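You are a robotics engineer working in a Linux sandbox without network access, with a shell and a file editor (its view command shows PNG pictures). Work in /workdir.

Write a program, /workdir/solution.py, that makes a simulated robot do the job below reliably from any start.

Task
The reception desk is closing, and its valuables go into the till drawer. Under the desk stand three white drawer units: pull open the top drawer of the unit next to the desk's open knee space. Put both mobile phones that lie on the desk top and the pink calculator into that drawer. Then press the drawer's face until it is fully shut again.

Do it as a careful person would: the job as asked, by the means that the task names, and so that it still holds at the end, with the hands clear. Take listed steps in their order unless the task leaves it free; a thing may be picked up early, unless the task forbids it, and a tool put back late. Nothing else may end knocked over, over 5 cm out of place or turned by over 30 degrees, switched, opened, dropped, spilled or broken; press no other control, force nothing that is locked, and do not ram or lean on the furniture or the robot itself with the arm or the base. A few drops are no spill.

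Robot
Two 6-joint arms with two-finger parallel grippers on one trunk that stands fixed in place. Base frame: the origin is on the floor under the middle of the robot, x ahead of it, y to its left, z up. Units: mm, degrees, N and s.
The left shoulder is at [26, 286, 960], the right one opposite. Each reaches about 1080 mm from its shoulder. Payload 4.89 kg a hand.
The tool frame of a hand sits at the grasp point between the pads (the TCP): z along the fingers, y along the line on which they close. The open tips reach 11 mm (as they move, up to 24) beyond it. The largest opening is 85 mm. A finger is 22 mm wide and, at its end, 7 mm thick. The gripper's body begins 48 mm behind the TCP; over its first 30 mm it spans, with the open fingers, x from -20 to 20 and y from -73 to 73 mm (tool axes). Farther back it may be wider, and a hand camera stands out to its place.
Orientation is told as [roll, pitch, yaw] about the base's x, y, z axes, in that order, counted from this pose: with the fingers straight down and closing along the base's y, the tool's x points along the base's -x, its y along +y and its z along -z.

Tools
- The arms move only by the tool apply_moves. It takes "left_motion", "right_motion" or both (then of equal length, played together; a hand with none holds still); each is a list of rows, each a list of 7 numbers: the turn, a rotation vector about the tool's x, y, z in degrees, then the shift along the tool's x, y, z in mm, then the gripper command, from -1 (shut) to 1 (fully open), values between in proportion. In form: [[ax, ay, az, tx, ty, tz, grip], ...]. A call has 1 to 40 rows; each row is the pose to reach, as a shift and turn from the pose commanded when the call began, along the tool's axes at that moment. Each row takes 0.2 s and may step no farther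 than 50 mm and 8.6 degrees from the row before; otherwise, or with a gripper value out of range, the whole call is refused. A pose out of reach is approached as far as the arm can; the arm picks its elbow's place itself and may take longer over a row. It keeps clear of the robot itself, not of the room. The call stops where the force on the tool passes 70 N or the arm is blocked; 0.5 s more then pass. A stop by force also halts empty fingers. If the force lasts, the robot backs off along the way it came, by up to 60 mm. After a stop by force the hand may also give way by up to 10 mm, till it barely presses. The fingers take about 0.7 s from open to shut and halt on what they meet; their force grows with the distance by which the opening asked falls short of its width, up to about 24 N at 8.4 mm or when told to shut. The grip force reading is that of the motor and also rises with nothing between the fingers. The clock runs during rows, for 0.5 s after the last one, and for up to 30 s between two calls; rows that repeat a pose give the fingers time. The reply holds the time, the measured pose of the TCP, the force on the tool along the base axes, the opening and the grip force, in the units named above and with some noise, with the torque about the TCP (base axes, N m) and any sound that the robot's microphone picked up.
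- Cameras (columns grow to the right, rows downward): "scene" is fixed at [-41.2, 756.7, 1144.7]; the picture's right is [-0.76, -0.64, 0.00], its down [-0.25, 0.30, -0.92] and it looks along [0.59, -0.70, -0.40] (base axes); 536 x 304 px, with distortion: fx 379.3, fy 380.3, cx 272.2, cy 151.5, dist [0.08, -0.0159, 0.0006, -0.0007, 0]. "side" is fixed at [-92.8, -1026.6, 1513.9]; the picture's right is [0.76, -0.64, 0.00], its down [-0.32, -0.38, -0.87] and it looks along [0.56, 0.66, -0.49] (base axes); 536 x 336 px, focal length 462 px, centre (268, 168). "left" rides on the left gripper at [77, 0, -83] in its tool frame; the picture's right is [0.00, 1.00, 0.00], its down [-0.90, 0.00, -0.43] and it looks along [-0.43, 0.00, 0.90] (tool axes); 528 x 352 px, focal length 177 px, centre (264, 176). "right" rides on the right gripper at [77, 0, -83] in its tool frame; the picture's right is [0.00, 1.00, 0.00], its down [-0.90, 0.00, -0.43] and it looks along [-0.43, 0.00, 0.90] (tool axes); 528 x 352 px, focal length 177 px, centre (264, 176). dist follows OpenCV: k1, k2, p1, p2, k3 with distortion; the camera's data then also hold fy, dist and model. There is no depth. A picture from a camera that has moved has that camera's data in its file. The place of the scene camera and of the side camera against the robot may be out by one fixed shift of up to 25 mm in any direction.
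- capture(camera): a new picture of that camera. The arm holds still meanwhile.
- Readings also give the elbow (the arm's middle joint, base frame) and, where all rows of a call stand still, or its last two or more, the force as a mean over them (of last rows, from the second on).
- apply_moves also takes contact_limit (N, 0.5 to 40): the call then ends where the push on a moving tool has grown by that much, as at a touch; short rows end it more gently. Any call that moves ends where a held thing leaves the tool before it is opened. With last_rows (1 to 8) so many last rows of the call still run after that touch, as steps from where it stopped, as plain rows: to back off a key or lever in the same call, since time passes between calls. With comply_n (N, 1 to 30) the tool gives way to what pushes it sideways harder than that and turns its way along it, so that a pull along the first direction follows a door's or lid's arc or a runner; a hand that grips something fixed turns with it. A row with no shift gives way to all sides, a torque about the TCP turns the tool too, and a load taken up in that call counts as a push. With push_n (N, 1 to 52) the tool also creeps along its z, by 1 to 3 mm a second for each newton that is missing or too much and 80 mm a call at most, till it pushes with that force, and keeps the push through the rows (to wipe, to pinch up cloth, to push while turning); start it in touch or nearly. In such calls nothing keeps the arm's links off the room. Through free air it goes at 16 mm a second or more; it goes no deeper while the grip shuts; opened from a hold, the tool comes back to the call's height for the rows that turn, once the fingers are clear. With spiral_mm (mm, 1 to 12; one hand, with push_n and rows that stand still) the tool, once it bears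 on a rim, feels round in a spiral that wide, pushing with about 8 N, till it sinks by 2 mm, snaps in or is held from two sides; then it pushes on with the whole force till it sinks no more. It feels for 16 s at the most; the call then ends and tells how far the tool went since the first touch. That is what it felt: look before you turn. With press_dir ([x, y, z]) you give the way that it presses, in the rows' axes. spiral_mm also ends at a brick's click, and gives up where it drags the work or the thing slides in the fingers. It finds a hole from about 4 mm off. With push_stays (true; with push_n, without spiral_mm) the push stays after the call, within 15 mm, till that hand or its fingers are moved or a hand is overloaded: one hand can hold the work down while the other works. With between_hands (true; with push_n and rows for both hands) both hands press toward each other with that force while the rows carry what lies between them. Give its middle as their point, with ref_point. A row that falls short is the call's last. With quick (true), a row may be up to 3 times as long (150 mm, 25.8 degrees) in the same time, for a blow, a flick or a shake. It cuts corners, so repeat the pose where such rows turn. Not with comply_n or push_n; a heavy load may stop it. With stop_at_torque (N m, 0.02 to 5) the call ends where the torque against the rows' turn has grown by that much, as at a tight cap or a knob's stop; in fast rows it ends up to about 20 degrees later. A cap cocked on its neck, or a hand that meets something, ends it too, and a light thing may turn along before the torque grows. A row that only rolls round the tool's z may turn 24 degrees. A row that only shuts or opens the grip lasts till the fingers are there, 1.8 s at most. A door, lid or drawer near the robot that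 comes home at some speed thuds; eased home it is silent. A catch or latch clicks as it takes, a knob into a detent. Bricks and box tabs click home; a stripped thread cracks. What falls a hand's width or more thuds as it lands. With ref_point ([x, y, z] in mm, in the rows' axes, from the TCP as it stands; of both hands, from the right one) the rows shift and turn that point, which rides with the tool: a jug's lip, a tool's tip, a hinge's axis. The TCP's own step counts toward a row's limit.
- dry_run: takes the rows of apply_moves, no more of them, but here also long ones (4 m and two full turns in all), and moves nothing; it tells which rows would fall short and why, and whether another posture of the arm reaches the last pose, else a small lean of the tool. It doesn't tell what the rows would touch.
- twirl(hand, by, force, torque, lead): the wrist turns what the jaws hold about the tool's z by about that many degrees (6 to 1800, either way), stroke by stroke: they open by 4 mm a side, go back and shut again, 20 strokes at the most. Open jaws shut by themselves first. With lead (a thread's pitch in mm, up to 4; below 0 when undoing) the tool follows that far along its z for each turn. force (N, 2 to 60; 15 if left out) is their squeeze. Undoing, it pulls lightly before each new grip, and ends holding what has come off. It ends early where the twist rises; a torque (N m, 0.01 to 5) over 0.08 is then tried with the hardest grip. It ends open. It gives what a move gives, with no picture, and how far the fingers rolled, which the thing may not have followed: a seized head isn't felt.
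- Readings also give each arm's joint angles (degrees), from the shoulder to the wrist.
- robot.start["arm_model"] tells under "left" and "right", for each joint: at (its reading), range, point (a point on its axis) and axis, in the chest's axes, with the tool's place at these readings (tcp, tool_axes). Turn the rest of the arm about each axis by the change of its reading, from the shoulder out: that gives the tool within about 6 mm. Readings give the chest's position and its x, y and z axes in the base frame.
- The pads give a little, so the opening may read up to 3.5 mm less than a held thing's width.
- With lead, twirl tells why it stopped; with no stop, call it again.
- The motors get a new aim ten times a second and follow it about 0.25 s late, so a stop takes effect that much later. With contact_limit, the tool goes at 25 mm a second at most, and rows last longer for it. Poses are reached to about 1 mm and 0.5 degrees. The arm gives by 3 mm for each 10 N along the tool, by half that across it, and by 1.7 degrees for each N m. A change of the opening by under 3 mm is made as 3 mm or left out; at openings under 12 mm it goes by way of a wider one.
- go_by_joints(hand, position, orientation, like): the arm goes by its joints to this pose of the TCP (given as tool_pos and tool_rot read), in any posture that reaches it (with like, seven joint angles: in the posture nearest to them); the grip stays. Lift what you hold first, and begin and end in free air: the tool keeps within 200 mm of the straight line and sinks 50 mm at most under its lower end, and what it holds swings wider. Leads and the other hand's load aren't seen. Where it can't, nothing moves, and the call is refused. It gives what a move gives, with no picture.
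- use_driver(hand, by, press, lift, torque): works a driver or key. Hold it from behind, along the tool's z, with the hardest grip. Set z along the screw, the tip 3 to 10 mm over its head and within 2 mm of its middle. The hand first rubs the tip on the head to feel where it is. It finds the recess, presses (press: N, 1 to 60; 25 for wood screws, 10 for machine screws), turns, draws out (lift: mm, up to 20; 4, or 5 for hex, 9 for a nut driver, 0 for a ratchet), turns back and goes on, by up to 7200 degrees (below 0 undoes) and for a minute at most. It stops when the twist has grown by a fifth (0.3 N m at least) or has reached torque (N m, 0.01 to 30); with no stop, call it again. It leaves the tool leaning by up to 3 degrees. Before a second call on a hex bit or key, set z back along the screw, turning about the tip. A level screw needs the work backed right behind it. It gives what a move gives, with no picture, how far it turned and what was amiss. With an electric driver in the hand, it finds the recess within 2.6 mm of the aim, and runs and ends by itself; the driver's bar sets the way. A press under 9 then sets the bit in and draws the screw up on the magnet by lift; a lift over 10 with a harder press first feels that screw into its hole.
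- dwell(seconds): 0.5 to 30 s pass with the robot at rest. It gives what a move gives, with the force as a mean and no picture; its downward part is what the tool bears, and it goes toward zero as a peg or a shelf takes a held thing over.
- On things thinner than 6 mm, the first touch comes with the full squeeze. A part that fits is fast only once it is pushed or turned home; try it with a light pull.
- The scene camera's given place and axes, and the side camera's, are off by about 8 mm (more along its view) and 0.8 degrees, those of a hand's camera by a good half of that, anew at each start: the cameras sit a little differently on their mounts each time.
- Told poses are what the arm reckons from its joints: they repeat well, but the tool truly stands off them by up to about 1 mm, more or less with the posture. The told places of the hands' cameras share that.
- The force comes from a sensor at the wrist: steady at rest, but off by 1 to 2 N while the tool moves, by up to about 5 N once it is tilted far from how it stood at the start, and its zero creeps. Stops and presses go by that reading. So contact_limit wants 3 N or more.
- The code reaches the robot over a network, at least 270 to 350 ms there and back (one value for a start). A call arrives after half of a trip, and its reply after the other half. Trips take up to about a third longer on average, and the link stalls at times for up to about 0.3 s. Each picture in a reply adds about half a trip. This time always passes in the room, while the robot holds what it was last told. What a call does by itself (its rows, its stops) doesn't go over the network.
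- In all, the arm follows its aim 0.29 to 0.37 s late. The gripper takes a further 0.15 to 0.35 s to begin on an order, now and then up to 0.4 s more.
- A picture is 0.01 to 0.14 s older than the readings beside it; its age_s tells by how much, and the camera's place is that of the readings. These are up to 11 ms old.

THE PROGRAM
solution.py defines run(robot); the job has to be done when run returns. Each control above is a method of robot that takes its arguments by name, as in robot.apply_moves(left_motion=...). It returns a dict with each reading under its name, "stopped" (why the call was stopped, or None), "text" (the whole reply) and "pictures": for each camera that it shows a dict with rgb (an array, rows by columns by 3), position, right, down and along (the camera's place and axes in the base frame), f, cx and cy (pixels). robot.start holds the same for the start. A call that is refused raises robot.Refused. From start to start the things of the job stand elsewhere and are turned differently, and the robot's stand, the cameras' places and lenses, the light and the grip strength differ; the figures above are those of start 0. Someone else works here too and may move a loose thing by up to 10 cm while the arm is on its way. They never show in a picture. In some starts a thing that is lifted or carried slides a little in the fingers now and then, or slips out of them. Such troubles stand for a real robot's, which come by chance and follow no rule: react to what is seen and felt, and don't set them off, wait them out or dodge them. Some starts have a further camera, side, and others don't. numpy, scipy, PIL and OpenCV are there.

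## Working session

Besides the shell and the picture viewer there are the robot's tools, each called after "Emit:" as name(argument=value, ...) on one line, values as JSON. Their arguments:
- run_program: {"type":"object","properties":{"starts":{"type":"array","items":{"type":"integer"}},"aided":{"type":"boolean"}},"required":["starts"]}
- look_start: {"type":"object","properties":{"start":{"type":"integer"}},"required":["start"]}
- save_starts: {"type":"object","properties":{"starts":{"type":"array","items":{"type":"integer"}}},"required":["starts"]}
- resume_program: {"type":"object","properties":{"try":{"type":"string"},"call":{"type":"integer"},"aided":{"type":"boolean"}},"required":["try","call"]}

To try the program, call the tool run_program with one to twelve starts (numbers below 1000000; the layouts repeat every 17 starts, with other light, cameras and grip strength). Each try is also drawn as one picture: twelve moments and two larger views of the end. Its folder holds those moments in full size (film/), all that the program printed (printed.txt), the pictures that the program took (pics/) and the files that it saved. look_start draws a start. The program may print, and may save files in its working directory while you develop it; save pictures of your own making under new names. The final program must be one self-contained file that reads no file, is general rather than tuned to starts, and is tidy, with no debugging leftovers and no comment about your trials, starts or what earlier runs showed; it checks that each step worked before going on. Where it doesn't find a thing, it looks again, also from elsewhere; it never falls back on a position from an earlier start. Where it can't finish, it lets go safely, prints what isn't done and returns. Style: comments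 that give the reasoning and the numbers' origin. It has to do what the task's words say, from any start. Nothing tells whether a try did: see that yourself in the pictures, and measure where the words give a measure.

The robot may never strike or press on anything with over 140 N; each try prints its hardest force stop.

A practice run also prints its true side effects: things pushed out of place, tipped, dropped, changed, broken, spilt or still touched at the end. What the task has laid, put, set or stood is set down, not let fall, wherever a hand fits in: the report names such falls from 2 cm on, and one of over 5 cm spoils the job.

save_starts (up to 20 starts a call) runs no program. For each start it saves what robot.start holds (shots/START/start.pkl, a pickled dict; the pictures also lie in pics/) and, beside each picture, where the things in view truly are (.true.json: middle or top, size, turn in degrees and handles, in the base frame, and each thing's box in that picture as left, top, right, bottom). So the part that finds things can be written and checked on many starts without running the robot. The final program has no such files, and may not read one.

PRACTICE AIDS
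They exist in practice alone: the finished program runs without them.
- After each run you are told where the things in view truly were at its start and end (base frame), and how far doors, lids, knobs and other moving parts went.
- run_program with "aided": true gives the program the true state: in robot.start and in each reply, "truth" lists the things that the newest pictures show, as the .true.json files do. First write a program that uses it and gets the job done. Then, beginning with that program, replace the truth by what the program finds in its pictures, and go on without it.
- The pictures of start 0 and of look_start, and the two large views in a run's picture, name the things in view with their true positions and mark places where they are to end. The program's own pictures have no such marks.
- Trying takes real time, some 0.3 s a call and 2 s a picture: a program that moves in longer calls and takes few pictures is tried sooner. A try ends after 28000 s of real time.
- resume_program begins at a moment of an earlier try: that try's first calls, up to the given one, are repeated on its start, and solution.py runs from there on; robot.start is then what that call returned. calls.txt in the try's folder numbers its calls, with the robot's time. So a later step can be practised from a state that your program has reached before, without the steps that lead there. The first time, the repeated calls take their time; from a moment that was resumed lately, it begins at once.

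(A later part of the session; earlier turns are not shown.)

```bash
cd /workdir && ls runs | tail -20 && wc -l dev/*.py
```

```text
003_start4
004_start4
005_start0
005_start13
006_start0
006_start1
006_start2
006_start3
006_start4
006_start5
006_start6
006_start7
006_start8
007_start2
008_start2
009_start2
010_start0
010_start13
010_start14
010_start3
   42 dev/base0.py
   42 dev/base1.py
   18 dev/ev.py
   18 dev/ex1.py
   21 dev/ex2.py
   29 dev/ex3.py
   32 dev/ex4.py
   15 dev/ex5.py
   27 dev/geo.py
   63 dev/hooks.py
   28 dev/kin0.py
   17 dev/mont.py
  121 dev/p1_head.py
  304 dev/p2_see.py
  216 dev/p3_plan.py
  494 dev/p4_job.py
    6 dev/showlog.py
   16 dev/summ.py
    5 dev/t1.py
    8 dev/t2.py
   23 dev/t3.py
   14 dev/t4.py
   21 dev/t5.py
   16 dev/t6.py
   27 dev/t7.py
    6 dev/t8.py
   26 dev/t9.py
 1655 total
```

```bash
cd /workdir && cat dev/p1_head.py dev/p2_see.py
```

```text
"""Lock two phones and the pink calculator away in the top drawer beside the knee space.

The right arm does all the work and sees with its own hand camera; the left arm only makes
room.  Units are mm, degrees and N.  Sizes of the furniture and of the things are fixed and
stand below; where anything is, is measured anew in every run.
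"""
from dataclasses import dataclass, replace
from functools import cached_property
from itertools import product

import cv2
import numpy as np
from scipy import ndimage
from scipy.optimize import least_squares
from scipy.spatial.transform import Rotation

# ---- The furniture, as measured by touch.  Depths count from the desk's front edge inward.
DESK_TOP = 730.0
DESK_DEPTH = 620.0       # the part of the top that is searched; the arm reaches about 500
BAR_DEPTH = -18.0        # the handle bar of a shut drawer stands out this far
BAR_HEIGHT = 570.0
BAR_LENGTH = 164.0
BAR_POSTS = 128.0        # the distance between the two posts that carry it
FACE_DEPTH = 20.0        # the face of a shut drawer
FACE_TOP = 634.6
FACE_THICKNESS = 18.0
FACE_HALF_WIDTH = 207.0
TRAVEL = 325.0           # from shut to the runners' end stop
DRAWER_FLOOR = 537.0
DRAWER_RIM = 600.0
DRAWER_HALF_WIDTH = 160.0
DRAWER_FRONT_WALL = 30.0  # from the face to the inside: the panel and the box's own wall

X, Y, Z = np.eye(3)
DOWN = np.diag([-1.0, 1.0, -1.0])  # the tool's axes at orientation [0, 0, 0]


@dataclass(frozen=True)
class Kind:
    """A kind of thing to put away."""
    name: str
    length: float
    width: float
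    thickness: float  # of the case; the calculator's keys stand 3 mm higher
    rim: float        # how far inside its outline a fingertip may press to slide it


PHONE = Kind("phone", 152.0, 73.0, 9.0, 18.0)
# The calculator's keys begin 9 mm inside its outline, and they are not to be pressed.
CALCULATOR = Kind("calculator", 116.0, 80.0, 12.6, 5.0)
WANTED = (PHONE, PHONE, CALCULATOR)


class Failure(Exception):
    """A step did not work and cannot be repeated safely."""


def direction(angle):
    """The level unit vector at that angle from the base's x."""
    return np.array([np.cos(np.radians(angle)), np.sin(np.radians(angle)), 0.0])


def wrap(angle, period=360.0):
    return (angle + period / 2) % period - period / 2


@dataclass(frozen=True)
class Item:
    """A thing that lies flat: its middle, the heading of its length, the height under it."""
    kind: Kind
    x: float
    y: float
    yaw: float
    level: float

    @property
    def centre(self):
        return np.array([self.x, self.y, self.level])

    def point(self, along, across, up=0.0):
        """Base coordinates of places given in the thing's own axes."""
        along, across, up = (np.asarray(v, float)[..., None] for v in (along, across, up))
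        return (self.centre + along * direction(self.yaw) + across * direction(self.yaw + 90)
                + up * Z)

    def beyond(self, points):
        """How far points lie outside the outline, seen from above; below 0 inside it."""
        offset = points - self.centre
        return np.maximum(np.abs(offset @ direction(self.yaw)) - self.kind.length / 2,
                          np.abs(offset @ direction(self.yaw + 90)) - self.kind.width / 2)

    def distance(self, other):
        return float(np.hypot(self.x - other.x, self.y - other.y))

    def lies_like(self, other, shift, turn):
        return self.distance(other) < shift and abs(wrap(self.yaw - other.yaw, 180.0)) < turn


@dataclass(frozen=True)
class Desk:
    """A point on the desk's front edge and the heading into the desk."""
    x: float
    y: float
    yaw: float

    def point(self, depth, left, z):
        depth, left, z = (np.asarray(v, float)[..., None] for v in (depth, left, z))
        return (np.array([self.x, self.y, 0.0]) + depth * direction(self.yaw)
                + left * direction(self.yaw + 90) + z * Z)

    def local(self, points):
        """Depth, distance to the left and height of points in the base frame."""
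        axes = np.array([direction(self.yaw), direction(self.yaw + 90), Z])
        return (np.asarray(points) - [self.x, self.y, 0.0]) @ axes.T

    def has_ground(self, points, level):
        """Which points lie over the desk's top or, for the lower level, in the open drawer."""
        depth, left, _ = np.moveaxis(self.local(points), -1, 0)
        if level == DESK_TOP:
            return depth > 0
        return (depth > FACE_DEPTH - TRAVEL + DRAWER_FRONT_WALL) & (abs(left) < DRAWER_HALF_WIDTH)


# ======================================================================== seeing

@dataclass(frozen=True)
class Mount:
    """The hand camera in the tool's frame, and the pixels that the gripper doesn't hide."""
    origin: np.ndarray
    axes: np.ndarray  # rows: the picture's right, its down, the line of view
    free: np.ndarray


class View:
    """A picture of the hand camera together with the pose of the tool that took it."""

    def __init__(self, picture, position, axes, mount):
        self.rgb = np.asarray(picture["rgb"], np.float32)
        self.grey = self.rgb.mean(axis=2)
        self.focal = float(picture["f"])
        # Pixel centres lie at whole numbers here, half a pixel short of the camera's count.
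        self.middle = np.array([picture["cx"], picture["cy"]]) - 0.5
        self.tool_position, self.tool_axes, self.mount = position, axes, mount

    @cached_property
    def colour(self):
        """The picture over the colour of its light ground, which is white desk or drawer."""
        pixels, grey = self.rgb[self.mount.free > 0], self.grey[self.mount.free > 0]
        return self.rgb / np.median(pixels[grey >= np.percentile(grey, 55)], axis=0)

    def likeness(self, kind):
        """How much each pixel looks like that kind of thing: 0 or less not, 1 or more fully."""
        red, green, blue = np.moveaxis(self.colour, 2, 0)
        if kind is PHONE:  # its glass has a tenth of the ground's brightness, a shadow a half
            return (0.4 - (red + green + blue) / 3) / 0.2
        # Pink has more red than green, and neither as little blue as orange nor as much as
        # violet.  In glaring light a third of its usual 0.3 is all that is left.
        pink = red - green + 2 * np.minimum(0, np.minimum(blue - green, red - blue))
        return pink / np.maximum(red, 0.4) / 0.12

    @property
    def origin(self):
        return self.tool_position + self.tool_axes @ self.mount.origin

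    def project(self, points):
        local = (points - self.origin) @ self.tool_axes @ self.mount.axes.T
        return self.middle + self.focal * local[..., :2] / np.maximum(local[..., 2:], 1e-3)

    def sample(self, image, points):
        """The image's values at points in the base frame; NaN where they can't be seen."""
        pixels = self.project(points)
        values = read_pixels(image, pixels)
        values[read_pixels(self.mount.free, pixels) < 0.99] = np.nan
        return values


def read_pixels(image, pixels):
    """Bilinear values at any array of pixels, 0 outside the image."""
    count = pixels.size // 2
    padded = np.zeros((-(-count // 1024) * 1024, 2), np.float32)  # remap wants a 2-D map
    padded[:count] = np.clip(pixels.reshape(-1, 2), -9, 9999)
    values = cv2.remap(image, padded.reshape(-1, 1024, 2), None, cv2.INTER_LINEAR)
    channels = image.shape[2:]
    return values.reshape((-1,) + channels)[:count].reshape(pixels.shape[:-1] + channels)


def known_mean(values, axis, least=1):
    """The mean of the values that aren't NaN, and NaN where they are fewer than least."""
    count = np.isfinite(values).sum(axis)
    return np.where(count >= least, np.nansum(values, axis) / np.maximum(count, 1), np.nan)


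def steepest_fall(profiles, offsets):
    """Where each profile falls most steeply, to a fraction of a sample, and how steeply."""
    fall = np.nan_to_num(-np.gradient(profiles, offsets, axis=1))
    rows = np.arange(len(fall))
    best = fall[:, 1:-1].argmax(axis=1) + 1
    # The fall's centre of mass is steadier than its peak where the picture is grainy.
    near = np.abs(np.arange(len(offsets)) - best[:, None]) <= len(offsets) // 5
    weight = np.maximum(fall - 0.5 * fall[rows, best, None], 0) * near + 1e-12
    return (weight * offsets).sum(axis=1) / weight.sum(axis=1), fall[rows, best]


def pad_outline(opening):
    """Points on the outline of the two open pads (tool frame) and a point just outside each.

    A pad is 22 mm wide, 7.5 mm thick and 37 mm long, and ends 11 mm beyond the TCP.
    """
    inner, outer = opening / 2, opening / 2 + 7.5
    edges = [((11, inner + 1.5, 11), (11, outer - 1.5, 11), (0, 0, 1), 4),  # the tip, near side
             ((9, inner, 11), (-9, inner, 11), (0, -1, 0), 7),             # the tip, inner side
             ((-11, inner, 8), (-11, inner, -22), (0, -1, 0), 12),         # far side of the pad
             ((11, outer, 9.5), (11, outer, 5), (0, 1, 0), 3)]             # its back
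    points = np.vstack([np.linspace(a, b, n) for a, b, _, n in edges])
    along = np.vstack([np.tile(np.subtract(b, a), (n, 1)) for a, b, _, n in edges])
    out = np.vstack([np.tile(o, (n, 1)) for _, _, o, n in edges])
    return [np.vstack([v, v * [1, -1, 1]]) for v in (points, along, out)]


def calibrate_mount(views, opening):
    """Find where the camera truly sits on the hand, from the outline of the open pads.

    The told place is off by several millimetres, but the calculator leaves only 2.5 mm to
    each finger.  The told axes are kept: their half degree doesn't count near the pads.  In
    the brightest of several pictures, pixel by pixel, the black gripper stands on a light ground.
    """
    told, view = views[0].mount, views[0]
    image = np.max([v.grey for v in views], axis=0)
    image /= np.percentile(image, 75)
    points, along, out = pad_outline(opening)

    def pixels(places, shift):
        local = (places - told.origin) @ told.axes.T - shift
        return view.middle + view.focal * local[..., :2] / local[..., 2:]

    at = pixels(points, 0)
    normal = (pixels(points + 0.01 * along, 0) - at)[:, ::-1] * [1, -1]
    normal *= np.sign(((pixels(points + out, 0) - at) * normal).sum(axis=1))[:, None]
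    normal /= np.linalg.norm(normal, axis=1, keepdims=True)

    # First on a grid that spans three times the told error, then edge by edge.
    shifts = np.mgrid[-14:15:1.5, -14:15:1.5, -26:27:2].reshape(3, -1).T
    at = pixels(points, shifts[:, None])
    contrast = read_pixels(image, at + 2.5 * normal) - read_pixels(image, at - 2.5 * normal)
    shift = shifts[contrast.mean(axis=1).argmax()]
    offsets = np.linspace(-4, 4, 33)
    for _ in range(3):
        at = pixels(points, shift)
        found, _ = steepest_fall(
            -read_pixels(image, at[:, None] + offsets[:, None] * normal[:, None]), offsets)
        edge = at + found[:, None] * normal

        def misses(v):  # in pixels; v[3]: light surroundings bleed into a dark outline all round
            return np.r_[((pixels(points, v[:3]) - edge) * normal).sum(axis=1) - v[3], v[3]]

        fit = least_squares(misses, np.r_[shift, 0.0], loss="soft_l1", f_scale=0.3)
        shift = fit.x[:3]
    if np.median(np.abs(fit.fun)) > 0.6:
        return None
    hidden, _ = ndimage.label(image < 0.4)
    gripper = np.isin(hidden, hidden[-1][hidden[-1] > 0])
    return Mount(told.origin + shift @ told.axes, told.axes,
                 np.float32(~ndimage.binary_dilation(gripper, iterations=3)))


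def find_desk_edge(views):
    """The desk's front edge: the long line where the light top ends over the darker floor."""
    depth, left = np.arange(450.0, 850.0, 1.0), np.arange(-500.0, 501.0, 15.0)
    middle = np.mean([v.origin[1] for v in views])
    images = [np.log(v.grey + 10) for v in views]
    best = (0.0, None)
    for yaw in np.arange(-8, 8.1, 0.2):
        frame = Desk(0.0, middle, yaw)
        rises = []
        for view, image in zip(views, images):
            # Each picture gives only the piece under it, so that its roll doesn't turn the line.
            near = left[np.abs(middle + left - view.origin[1]) < 130]
            grey = view.sample(image, frame.point(depth[None, :], near[:, None], DESK_TOP))
            rises.append(np.clip(grey[:, 6:] - grey[:, :-6], -0.7, 0.7))
        score = ndimage.gaussian_filter1d(np.nan_to_num(known_mean(np.vstack(rises), 0, 30)), 1.5)
        if score.max() > best[0]:
            best = (score.max(), Desk(*frame.point(depth[score.argmax() + 3], 0, 0)[:2], yaw))
    return best[1] if best[0] > 0.15 else None


def find_posts(views, desk):
    """The bottles and cups that stand on the desk, as rows of x, y and top.

    They are found by their green and blue caps, since a clear bottle shows little else: a cap
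    is where all lines of sight, three at least, end on such a colour.
    """
    cell = 8.0
    grid = desk.point(*np.mgrid[-60:DESK_DEPTH:cell, -900:900:cell,
                                DESK_TOP + 50:DESK_TOP + 330:cell])
    seen, tinted = np.zeros((2,) + grid.shape[:3], int)
    for view in views:
        red, green, _ = np.moveaxis(view.colour, 2, 0)
        tint = view.sample((green - red) / np.maximum(green, 0.5), grid)
        seen += np.isfinite(tint)
        tinted += tint > 0.09  # the palest cap has 0.16, white things stay under 0.06
    labels, count = ndimage.label((tinted == seen) & (seen >= 3), np.ones((3, 3, 3)))
    caps = [grid[labels == k] for k in range(1, count + 1)]
    # The smallest cap fills about 60 cells.
    return np.array([[*cap.mean(axis=0)[:2], cap[:, 2].max()]
                     for cap in caps if len(cap) >= 15]).reshape(-1, 3)


def band_kernel(kind, yaw, inner, outer, cell):
    """The cells that lie between two distances from the outline (outside counts positive)."""
    reach = int((np.hypot(kind.length, kind.width) / 2 + outer + 8) / cell)
    grid = np.moveaxis(np.mgrid[-reach:reach + 1, -reach:reach + 1, :1][..., 0], 0, -1) * cell
    beyond = Item(kind, 0.0, 0.0, yaw, 0.0).beyond(grid)
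    kernel = np.clip(np.minimum(beyond - inner, outer - beyond) / cell + 0.5, 0, 1)
    return np.float32(kernel / kernel.sum())


def search(views, kind, desk, level, low, high):
    """Places for a thing with its middle in a box (x, y), as (score, item), the best first.

    All pictures are laid onto the plane of the thing's top.  A place scores by how much more
    the band inside its outline looks like the thing than the band around it.  For the
    calculator that band is only the rim, which stays pink when its top is burnt out to white.
    """
    cell, margin = 3.0, 110.0  # the margin is half a phone's diagonal and the outer band
    x, y = np.meshgrid(*(np.arange(a - margin, b + margin, cell) for a, b in zip(low, high)),
                       indexing="ij")
    plane = np.dstack([x, y, np.full_like(x, level + kind.thickness)])
    like = known_mean(np.stack([v.sample(np.clip(v.likeness(kind), 0, 1), plane)
                                for v in views]), 0)
    ground = desk.has_ground(plane, level)  # the floor beside it can be as dark as a phone
    seen = np.float32(np.isfinite(like) & ground)
    like = np.float32(np.nan_to_num(like)) * seen

    def band_mean(yaw, inner, outer):
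        kernel = band_kernel(kind, yaw, inner, outer, cell)
        share = cv2.filter2D(seen, -1, kernel)
        return cv2.filter2D(like, -1, kernel) / np.maximum(share, 0.6)  # unseen isn't liked

    yaws = np.arange(-90, 90, 5.0)
    rim = 20.0 if kind is PHONE else 8.0
    scores = np.stack([band_mean(yaw, -rim, 0) - band_mean(yaw, 4, 14) for yaw in yaws])
    best = scores.max(axis=0)
    best[~ground | (x < low[0]) | (x > high[0]) | (y < low[1]) | (y > high[1])] = 0
    found = []
    while best.max() > 0.08 and len(found) < 5:
        i = np.unravel_index(best.argmax(), best.shape)
        item = Item(kind, x[i], y[i], yaws[scores[:, i[0], i[1]].argmax()], level)
        found.append((float(best[i]), item))
        best[item.beyond(plane) < kind.width / 2] = 0  # no two things overlap
    return found


def fit_outline(view, item):
    """Fit the thing's rectangle to the edges in one close picture; None if they aren't there."""
    kind = item.kind
    steps = np.linspace(-1, 1, 14)
    half = np.array([kind.length, kind.width]) / 2
    normal = np.repeat([[0, 1], [0, -1], [1, 0], [-1, 0]], len(steps), axis=0)
    # The round corners take 12 mm from each end of a side.
    place = normal * half + np.tile(steps, 4)[:, None] * np.abs(normal[:, ::-1]) * (half - 12)
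    like = view.likeness(kind)
    for reach in (9.0, 6.0, 5.0):
        offsets = np.linspace(-reach, reach, 41)
        outward = item.point(*normal.T) - item.centre
        # Of a side that faces the camera the foot makes the outline, of the others the top.
        facing = ((view.origin - item.point(*place.T)) * outward).sum(axis=1) > 0
        points = item.point(*place.T, np.where(facing, 1.0, kind.thickness - 1.0))
        profiles = view.sample(like, points[:, None] + offsets[:, None] * outward[:, None])
        if kind is CALCULATOR:
            profiles = np.maximum(profiles, 0)
        found, _ = steepest_fall(profiles, offsets)
        inside = np.where(offsets < found[:, None], profiles, -np.inf).max(axis=1)
        outside = np.where(offsets > found[:, None], profiles, np.inf).min(axis=1)
        usable = (inside > 0.4) & (inside - outside > 0.4) & (outside < 0.6 * inside)
        if usable.sum() < 16:
            return None
        # Unknowns: shift along and across, turn, then growth in length and in width, and taper.
        # Blur makes the outline grow, and the calculator is a wedge, 4 mm higher at one end.
        turn = np.radians(normal[:, 1] * place[:, 0] - normal[:, 0] * place[:, 1])
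        effect = np.c_[normal, turn, np.abs(normal), np.abs(normal[:, 1]) * place[:, 0] / half[0]]
        fit = least_squares(lambda v: np.r_[(effect @ v - found)[usable], 0.3 * v[3:]],
                            np.zeros(6), loss="soft_l1", f_scale=0.3)
        agree = usable & (np.abs(effect @ fit.x - found) < 1.2)
        x, y, _ = item.point(*fit.x[:2])
        item = replace(item, x=x, y=y, yaw=item.yaw + fit.x[2])
    sides = agree.reshape(4, -1).sum(axis=1)
    if min(sides[:2]) < 4 or max(sides[2:]) < 5 or sides.sum() < 22 or np.abs(fit.x[3:]).max() > 4:
        return None
    return item


def find_handles(views, desk):
    """The middles of the shut top drawers' handles as (depth, left), from right to left.

    On the level plane of the bars, a handle is a streaky line with plain face beyond both its
    ends and with two posts behind it.  A seam between drawers has neither ends nor posts.
    """
    cell = 2.0
    depth, left = np.meshgrid(np.arange(-70, 50, cell), np.arange(-600, 1400, cell), indexing="ij")
    plane = desk.point(depth, left, BAR_HEIGHT)
    grey = np.log(np.stack([v.sample(cv2.GaussianBlur(v.grey, (0, 0), 0.8), plane)
                            for v in views]) + 10)
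    # The square root keeps the dark gaps between the units from outweighing the pale steel.
    across, along = (known_mean(np.sqrt(np.abs(np.gradient(grey, axis=k))), 0) for k in (1, 2))

    def box(values, ahead, aside, deep, wide):
        means = cv2.blur(np.float32(np.nan_to_num(values)), (int(wide / cell), int(deep / cell)))
        share = cv2.blur(np.float32(np.isfinite(values)), (int(wide / cell), int(deep / cell)))
        return ndimage.shift(np.where(share > 0.9, means, np.nan), (-ahead / cell, -aside / cell),
                             order=0, cval=np.nan)

    ends = [box(across, 0, side * (BAR_LENGTH / 2 + 26), 18, 42) for side in (1, -1)]
    thirds = [box(across, 0, k * BAR_LENGTH / 3, 18, 54) for k in (-1, 0, 1)]
    bar = np.min(thirds, axis=0) - np.maximum(*ends)
    posts = [box(along, 22, side * BAR_POSTS / 2, 22, 18) for side in (1, -1)]
    score = np.nan_to_num(np.minimum(bar, np.minimum(*posts) - box(along, 22, 0, 22, 70)))
    weight = np.nan_to_num(np.mean(thirds, axis=0) - np.mean(ends, axis=0) + np.mean(posts, axis=0))
    score[np.abs(depth - BAR_DEPTH) > 20] = 0
    found = []
    while score.max() > 0.045:  # handles reach 0.07 to 0.18, other things 0.03
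        near = np.abs(left - left.flat[score.argmax()]) < FACE_HALF_WIDTH
        i = np.where(near & (score > 0.5 * score.max()), weight, 0).argmax()
        found.append((depth.flat[i], left.flat[i]))
        score[near] = 0
    return sorted(found, key=lambda place: place[1])
```

```bash
cd /workdir && cat dev/p3_plan.py dev/hooks.py dev/build.sh dev/lg.sh
```

```text
# ======================================================================== planning
#
# A pose is six numbers: the TCP, the fingers' lean from straight down toward x and y, and the
# spin about the vertical.  The spin isn't wrapped, so a straight line between two poses also
# says which way round the wrist turns.

# The right arm, from robot.start["arm_model"].
SHOULDER = np.array([60.0, -420.0, 960.0])
UPPER_ARM, FOREARM, WRIST_ASIDE, WRIST_AHEAD, HAND = 425.0, 392.0, 134.0, 100.0, 242.0
LONGEST_SPAN = 804.0  # shoulder to wrist with the elbow bent by 20 degrees; straighter, it wavers
WRIST_ROLL = 168.0    # of 175

# The hand as balls in the tool's frame (x, y, z, radius): pads, finger links, the gripper's
# body up to the wrist, and the camera with its bracket.
HAND_BALLS = np.array([[0, 45, 0, 13], [0, -45, 0, 13], [0, 48, -30, 19], [0, -48, -30, 19],
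                       [0, 52, -63, 24], [0, -52, -63, 24], [0, 0, -105, 46], [0, 0, -150, 46],
                       [0, 0, -195, 46], [0, 0, -242, 48], [0, 0, -280, 44],
                       [84, 0, -98, 30], [45, 0, -115, 30], [-55, 0, -112, 28]], float)
SHUT_TIP = 23.9       # shut fingertips reach this far beyond the TCP
POST_RADIUS = 47.0    # of the widest bottle or cup
# The raised counter with its price list stands behind and left of this corner (depth, left).
COUNTER_CORNER = (400.0, -320.0)
LEAST_ROOM, FAIR_ROOM, AMPLE_ROOM = 5.0, 18.0, 45.0

# Heights of the TCP over the surface that a thing lies on.
GRASP = 16.3   # the tips then end 1 mm above it at a phone's width
CARRY = 50.0   # the load passes 18 mm over the calculator and has not far to fall
CLOSE = 42.0   # the open tips stay 15 mm above the calculator
HOVER = 100.0  # the camera sees all that lies within 10 cm of the aim
SURVEY_HEIGHT = 1120.0  # over the floor: the tips pass 100 mm above the tallest bottle


def pose(position, lean=(0.0, 0.0), spin=0.0):
    return np.r_[position, lean, spin].astype(float)


def shifted(poses, shift):
    return poses + np.r_[shift, 0.0, 0.0, 0.0]


def at_height(one, z):
    return shifted(one, (z - one[2]) * Z)


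def leaning(lean):
    return Rotation.from_rotvec(lean[..., 1:] * X - lean[..., :1] * Y, degrees=True)


def tool_axes(poses):
    flat = poses.reshape(-1, 6)
    turn = leaning(flat[:, 3:5]) * Rotation.from_rotvec(flat[:, 5:] * Z, degrees=True)
    return (turn.as_matrix() @ DOWN).reshape(poses.shape[:-1] + (3, 3))


def pose_of(position, axes, rough_spin):
    """The pose with these tool axes whose spin is the nearest to the rough one."""
    tilt = np.arccos(np.clip(-axes[2, 2], -1, 1))
    lean = np.degrees(axes[:2, 2] / np.sinc(tilt / np.pi))
    level = leaning(lean).inv().as_matrix() @ axes @ DOWN
    spin = np.degrees(np.arctan2(level[1, 0], level[0, 0]))
    return pose(position, lean, rough_spin + wrap(spin - rough_spin))


def touching(place, lean, spin, edge):
    """The pose that brings an edge of the shut fingertips (tool x, y) to a place."""
    start = pose(place, lean, spin)
    return shifted(start, -tool_axes(start) @ [*edge, SHUT_TIP])


def arm_balls(poses):
    """Balls that cover the hand and the forearm (centres, radii), and which poses it reaches."""
    axes = tool_axes(poses)
    hand = poses[..., None, :3] + np.einsum("...ij,nj->...ni", axes, HAND_BALLS[:, :3])
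    wrist = poses[..., :3] - HAND * axes[..., 2]
    x, y, _ = np.moveaxis(wrist - SHOULDER, -1, 0)
    heading = np.arctan2(y, x) - np.arcsin(WRIST_ASIDE / np.maximum(np.hypot(x, y), WRIST_ASIDE))
    aside = np.stack([-np.sin(heading), np.cos(heading), np.zeros_like(x)], axis=-1)
    ahead = np.cross(axes[..., 2], aside)
    ahead /= np.linalg.norm(ahead, axis=-1, keepdims=True)
    knuckle = wrist - WRIST_AHEAD * ahead
    end = knuckle - WRIST_ASIDE * aside  # of the forearm
    span = np.linalg.norm(end - SHOULDER, axis=-1, keepdims=True)
    out = (end - SHOULDER) / span
    along = (span ** 2 + UPPER_ARM ** 2 - FOREARM ** 2) / (2 * span)
    elbow = (SHOULDER + along * out
             + np.sqrt(np.maximum(UPPER_ARM ** 2 - along ** 2, 0)) * np.cross(out, aside))
    links = ([knuckle + k * ahead for k in (-25, 15, 55)] + [end + k * aside for k in (-25, 25, 75)]
             + [end + k * (elbow - end) for k in np.linspace(0.12, 0.84, 7)])
    reached = ((span[..., 0] <= LONGEST_SPAN)
               & (np.abs(np.degrees(heading) - poses[..., 5]) <= WRIST_ROLL))
    return (np.concatenate([hand, np.stack(links, axis=-2)], axis=-2),
            np.r_[HAND_BALLS[:, 3], np.full(len(links), 46.0)], reached)


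def between(waypoints, count):
    """Evenly spaced poses on each leg of paths (..., waypoints, 6)."""
    share = np.linspace(0, 1, count)[:, None]
    legs = waypoints[..., :-1, None, :] * (1 - share) + waypoints[..., 1:, None, :] * share
    return legs.reshape(waypoints.shape[:-2] + (-1, 6))


def crowding(room):
    """The cost, comparable to millimetres of way, of passing things at less than ample room."""
    return 0.3 * np.maximum(AMPLE_ROOM - room, 0) ** 2


class Planner:
    """Chooses grasps, slides and ways that keep the arm off what stands on the desk."""

    def __init__(self, desk, posts):
        self.desk, self.posts = desk, posts

    def room(self, poses, held=None):
        """The least gap to anything tall at each pose; far below 0 where it's out of reach."""
        centres, radii, reached = arm_balls(poses)
        if held:
            along = np.array([-1, 0, 1])[:, None] * (held.length - held.width) / 2
            load = poses[..., None, :3] + along * tool_axes(poses)[..., None, :, 0]
            centres = np.concatenate([centres, load], axis=-2)
            radii = np.r_[radii, [0.65 * held.width] * 3]  # reaches the round corners
        local = self.desk.local(centres)
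        gaps = np.hypot(np.maximum(COUNTER_CORNER[0] - local[..., 0], 0),
                        np.maximum(COUNTER_CORNER[1] - local[..., 1], 0))
        for x, y, top in self.posts:
            beside = np.hypot(centres[..., 0] - x, centres[..., 1] - y) - POST_RADIUS
            above = centres[..., 2] - top
            gaps = np.minimum(gaps, np.where(above > 0, np.hypot(np.maximum(beside, 0), above),
                                             beside))
        return np.where(reached, (gaps - radii).min(axis=-1), -1000.0)

    def way(self, start, goal, held=None):
        """Waypoints to the goal: straight, or round by a place over the desk's front strip."""
        ways = [[start, start, goal, goal]]
        # A load stays low and over the desk; an empty hand may also go in front of it or high.
        depths = (50, 130, 210) if held else (-60, 50, 130, 210)
        heights = {start[2], goal[2]} | (set() if held else {SURVEY_HEIGHT})
        for depth, left, z in product(depths, range(-750, -149, 75), heights):
            place = self.desk.point(depth, left, z)
            unturned, turned = np.r_[place, start[3:]], np.r_[place, goal[3:]]
            ways += [[start, a, b, goal]
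                     for a, b in ((unturned, unturned), (unturned, turned), (turned, turned))]
        ways = np.array(ways)
        room = self.room(between(ways, 16), held)
        steps = np.diff(ways, axis=1)
        length = np.linalg.norm(steps * [1, 1, 1, 2, 2, 2], axis=-1).sum(axis=1)
        # Both ends are given, so only what is tighter than they are counts against a way.
        ends = min(room[0, 0], room[0, -1], AMPLE_ROOM)
        best = np.argmin(length + crowding(room[:, 1:]).mean(axis=1) * 10
                         + crowding(room.min(axis=1) + AMPLE_ROOM - ends) * 10)
        if room[best].min() < min(ends, LEAST_ROOM) - 4:
            raise Failure("there is no free way for the arm")
        return list(ways[best, 1:])

    def grasp(self, item, others, spin, least):
        """The best pose to pinch the thing by its long sides from above, or None.

        It is held within 12 mm of its middle, so that its weight hardly twists it in the pads.
        """
        options = list(product((0, -6, 6, -12, 12), item.yaw + 180 * np.arange(-2, 3)))
        poses = np.array([pose(item.point(along, 0, GRASP), spin=s) for along, s in options])
        room = self.room(np.stack([shifted(poses, up * Z) for up in (0, 40, HOVER - GRASP)]))
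        room = room.min(axis=0)
        pads = np.array([[x, y, 0] for x in (-11, 11) for y in (-51, -42, 42, 51)])
        pads = poses[:, None, :3] + np.einsum("...ij,nj->...ni", tool_axes(poses), pads)
        for other in others:
            room[other.beyond(pads).min(axis=1) < 3] = -1000.0
        cost = crowding(room) + [4 * abs(along) + 0.2 * abs(s - spin) for along, s in options]
        return poses[cost.argmin()] if room[cost.argmin()] >= least else None

    def slide(self, item, others):
        """First and last pose for shut fingertips that press on the thing and draw it along.

        The hand reaches farther when it leans.  It presses at the leading edge, so that the
        thing trails behind, and ends where the thing can be pinched even if it has turned.
        """
        toward = np.degrees(np.arctan2(*(item.centre - SHOULDER)[1::-1]))
        kind, best = item.kind, (np.inf, None)
        inset = np.array([kind.length, kind.width]) / 2 - kind.rim
        for angle in toward + 180 + np.arange(-90, 91, 15):
            shift = self.shortest_slide(item, direction(angle), others)
            if shift is None:
                continue
            own = direction(angle - item.yaw)[:2]
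            place = item.point(*own / np.abs(own / inset).max(), kind.thickness)
            options = list(product((10, 16, 22, 28, 34, 40), toward + np.arange(-45, 46, 15)))
            firsts = np.array([touching(place, tilt * direction(heading)[:2], heading, (11, 0))
                               for tilt, heading in options])
            lasts = shifted(firsts, shift)
            paths = np.stack([shifted(firsts, 60 * Z), firsts, lasts, shifted(lasts, 60 * Z)], 1)
            room = self.room(between(paths, 6)).min(axis=1)
            cost = np.linalg.norm(shift) + crowding(room) + [3 * tilt for tilt, _ in options]
            cost[room < LEAST_ROOM] = np.inf
            if cost.min() < best[0]:
                best = (cost.min(), (firsts[cost.argmin()], lasts[cost.argmin()]))
        return best[1]

    def shortest_slide(self, item, heading, others):
        """The least shift that way which meets nothing and allows a roomy grasp, or None."""
        along, across = np.mgrid[-1:1:7j, -1:1:5j].reshape(2, -1)
        body = item.point(along * item.kind.length / 2, across * item.kind.width / 2)
        for distance in range(20, 301, 20):
            shift = distance * heading
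            points = body + shift
            gaps = ([other.beyond(points).min() for other in others]
                    + [np.hypot(*(points[:, :2] - post[:2]).T).min() - POST_RADIUS
                       for post in self.posts] + [self.desk.local(points)[:, 0].min()])
            if min(gaps) < min(10, distance / 4):
                return None
            # Reckon with a thing that lags by 20 mm or turns by 25 degrees.
            x, y, _ = item.centre + shift - 20 * heading
            if all(self.grasp(replace(item, x=x, y=y, yaw=item.yaw + turn), others, 0.0,
                              FAIR_ROOM) is not None for turn in (0, -25, 25)):
                return shift
        return None


# ---------------- dev hooks
import pickle, sys, traceback
np.set_printoptions(precision=1, suppress=True, linewidth=200)
LOG = []; OUT = open('log.txt', 'w'); STATE = {}
def say(*a): print(*a, file=OUT, flush=True)
def who():
    f = sys._getframe(2); n = []
    while f and len(n) < 5:
        if f.f_code.co_name not in ('move', 'go', 'do', 'run', '_w', 'send', '_run'): n.append(f'{f.f_code.co_name}:{f.f_lineno}')
        f = f.f_back
    return '<'.join(n[:2])
_read = Arm.read
def read(self, reply):
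    _read(self, reply); self.reply = reply
Arm.read = read
_send = Arm.send
def send(self, motion, options):
    r = _send(self, motion, options); R = self.reply
    snd = [l for l in R['text'].split('\n') if 'sound' in l.lower() or 'heard' in l.lower()]
    say(f"t{R['time']:.1f} {who()} n{len(motion)} {options or ''} p{self.pose} F{R[self.side+'_contact_force']} T{R[self.side+'_ft_torque']} w{self.width}", (r or '').split('\n')[0][:110], *snd)
    return r
Arm.send = send
def look(self):
    r = self.robot.capture(camera=self.side); picture = r["pictures"][self.side]
    if self.mount is None:
        axes = np.array([picture["right"], picture["down"], picture["along"]], float)
        self.mount = Mount((picture["position"] - self.position) @ self.axes, axes @ self.axes, np.ones(picture["rgb"].shape[:2], np.float32))
    T = [t for t in r.get('truth', []) if t['name'] in ('mobile phone', 'calculator')]
    STATE['T'] = T
    LOG.append((who(), picture, self.position, self.axes, self.width, T, (self.mount.origin, self.mount.axes)))
    say(f'  PIC {len(LOG)-1}', [(t['name'][:4], *t['centre'], round(wrap(t['yaw'] + 90, 180)), t.get('tilt')) for t in T])
    return View(picture, self.position, self.axes, self.mount)
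Arm.look = look
def show(it):
    if it is None: return 'None'
    s = f'{it.kind.name[:4]}({it.x:.1f},{it.y:.1f},{wrap(it.yaw,180):.1f},L{it.level:.0f})'
    T = [t for t in STATE.get('T', []) if t['name'][0] == ('m' if it.kind is PHONE else 'c')]
    if T:
        t = min(T, key=lambda t: np.hypot(t['centre'][0] - it.x, t['centre'][1] - it.y)); d = it.centre - t['centre']
        s += f" err al{d@direction(it.yaw):.1f} ac{d@direction(it.yaw+90):.1f} y{wrap(it.yaw-90-t['yaw'],180):.1f}"
    return s
def trace(owner, name, fmt):
    f = owner[name] if isinstance(owner, dict) else getattr(owner, name)
    def _w(*a, **k):
        r = f(*a, **k); say('  ' + name, fmt(r, *a)); return r
    if isinstance(owner, dict): owner[name] = _w
    else: setattr(owner, name, _w)
G = globals()
trace(G, 'search', lambda r, *a: [(round(s, 2), int(i.x), int(i.y), int(i.yaw)) for s, i in r[:4]])
trace(G, 'fit_outline', lambda r, *a: show(r))
trace(G, 'find_handles', lambda r, *a: np.array(r).tolist())
trace(G, 'find_posts', lambda r, *a: r.round().tolist())
trace(G, 'find_desk_edge', lambda r, *a: r)
trace(G, 'calibrate_mount', lambda r, *a: r and r.origin)
trace(Job, 'move_origin', lambda r, j, *a: (a, j.desk))
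trace(Job, 'feel_face', lambda r, *a: r)
_run = run
def run(robot):
    try: _run(robot)
    except Exception: traceback.print_exc(file=sys.stdout)
    pickle.dump(LOG, open('log.pkl', 'wb'))
#!/bin/sh
cd /workdir
cat dev/p1_head.py dev/p2_see.py dev/p3_plan.py dev/p4_job.py > solution.py
[ "$1" = dev ] && cat dev/hooks.py >> solution.py
python3 -c "import ast;ast.parse(open('/workdir/solution.py').read())" && wc -l solution.py
#!/bin/sh
# usage: lg.sh RUN [grep pattern]
sed 's/np.float64//g; s/<<module>:74//; s/(right hand): //; s/  */ /g' /workdir/runs/$1/log.txt | grep -E "${2:-.}" | cut -c1-${3:-170}
```

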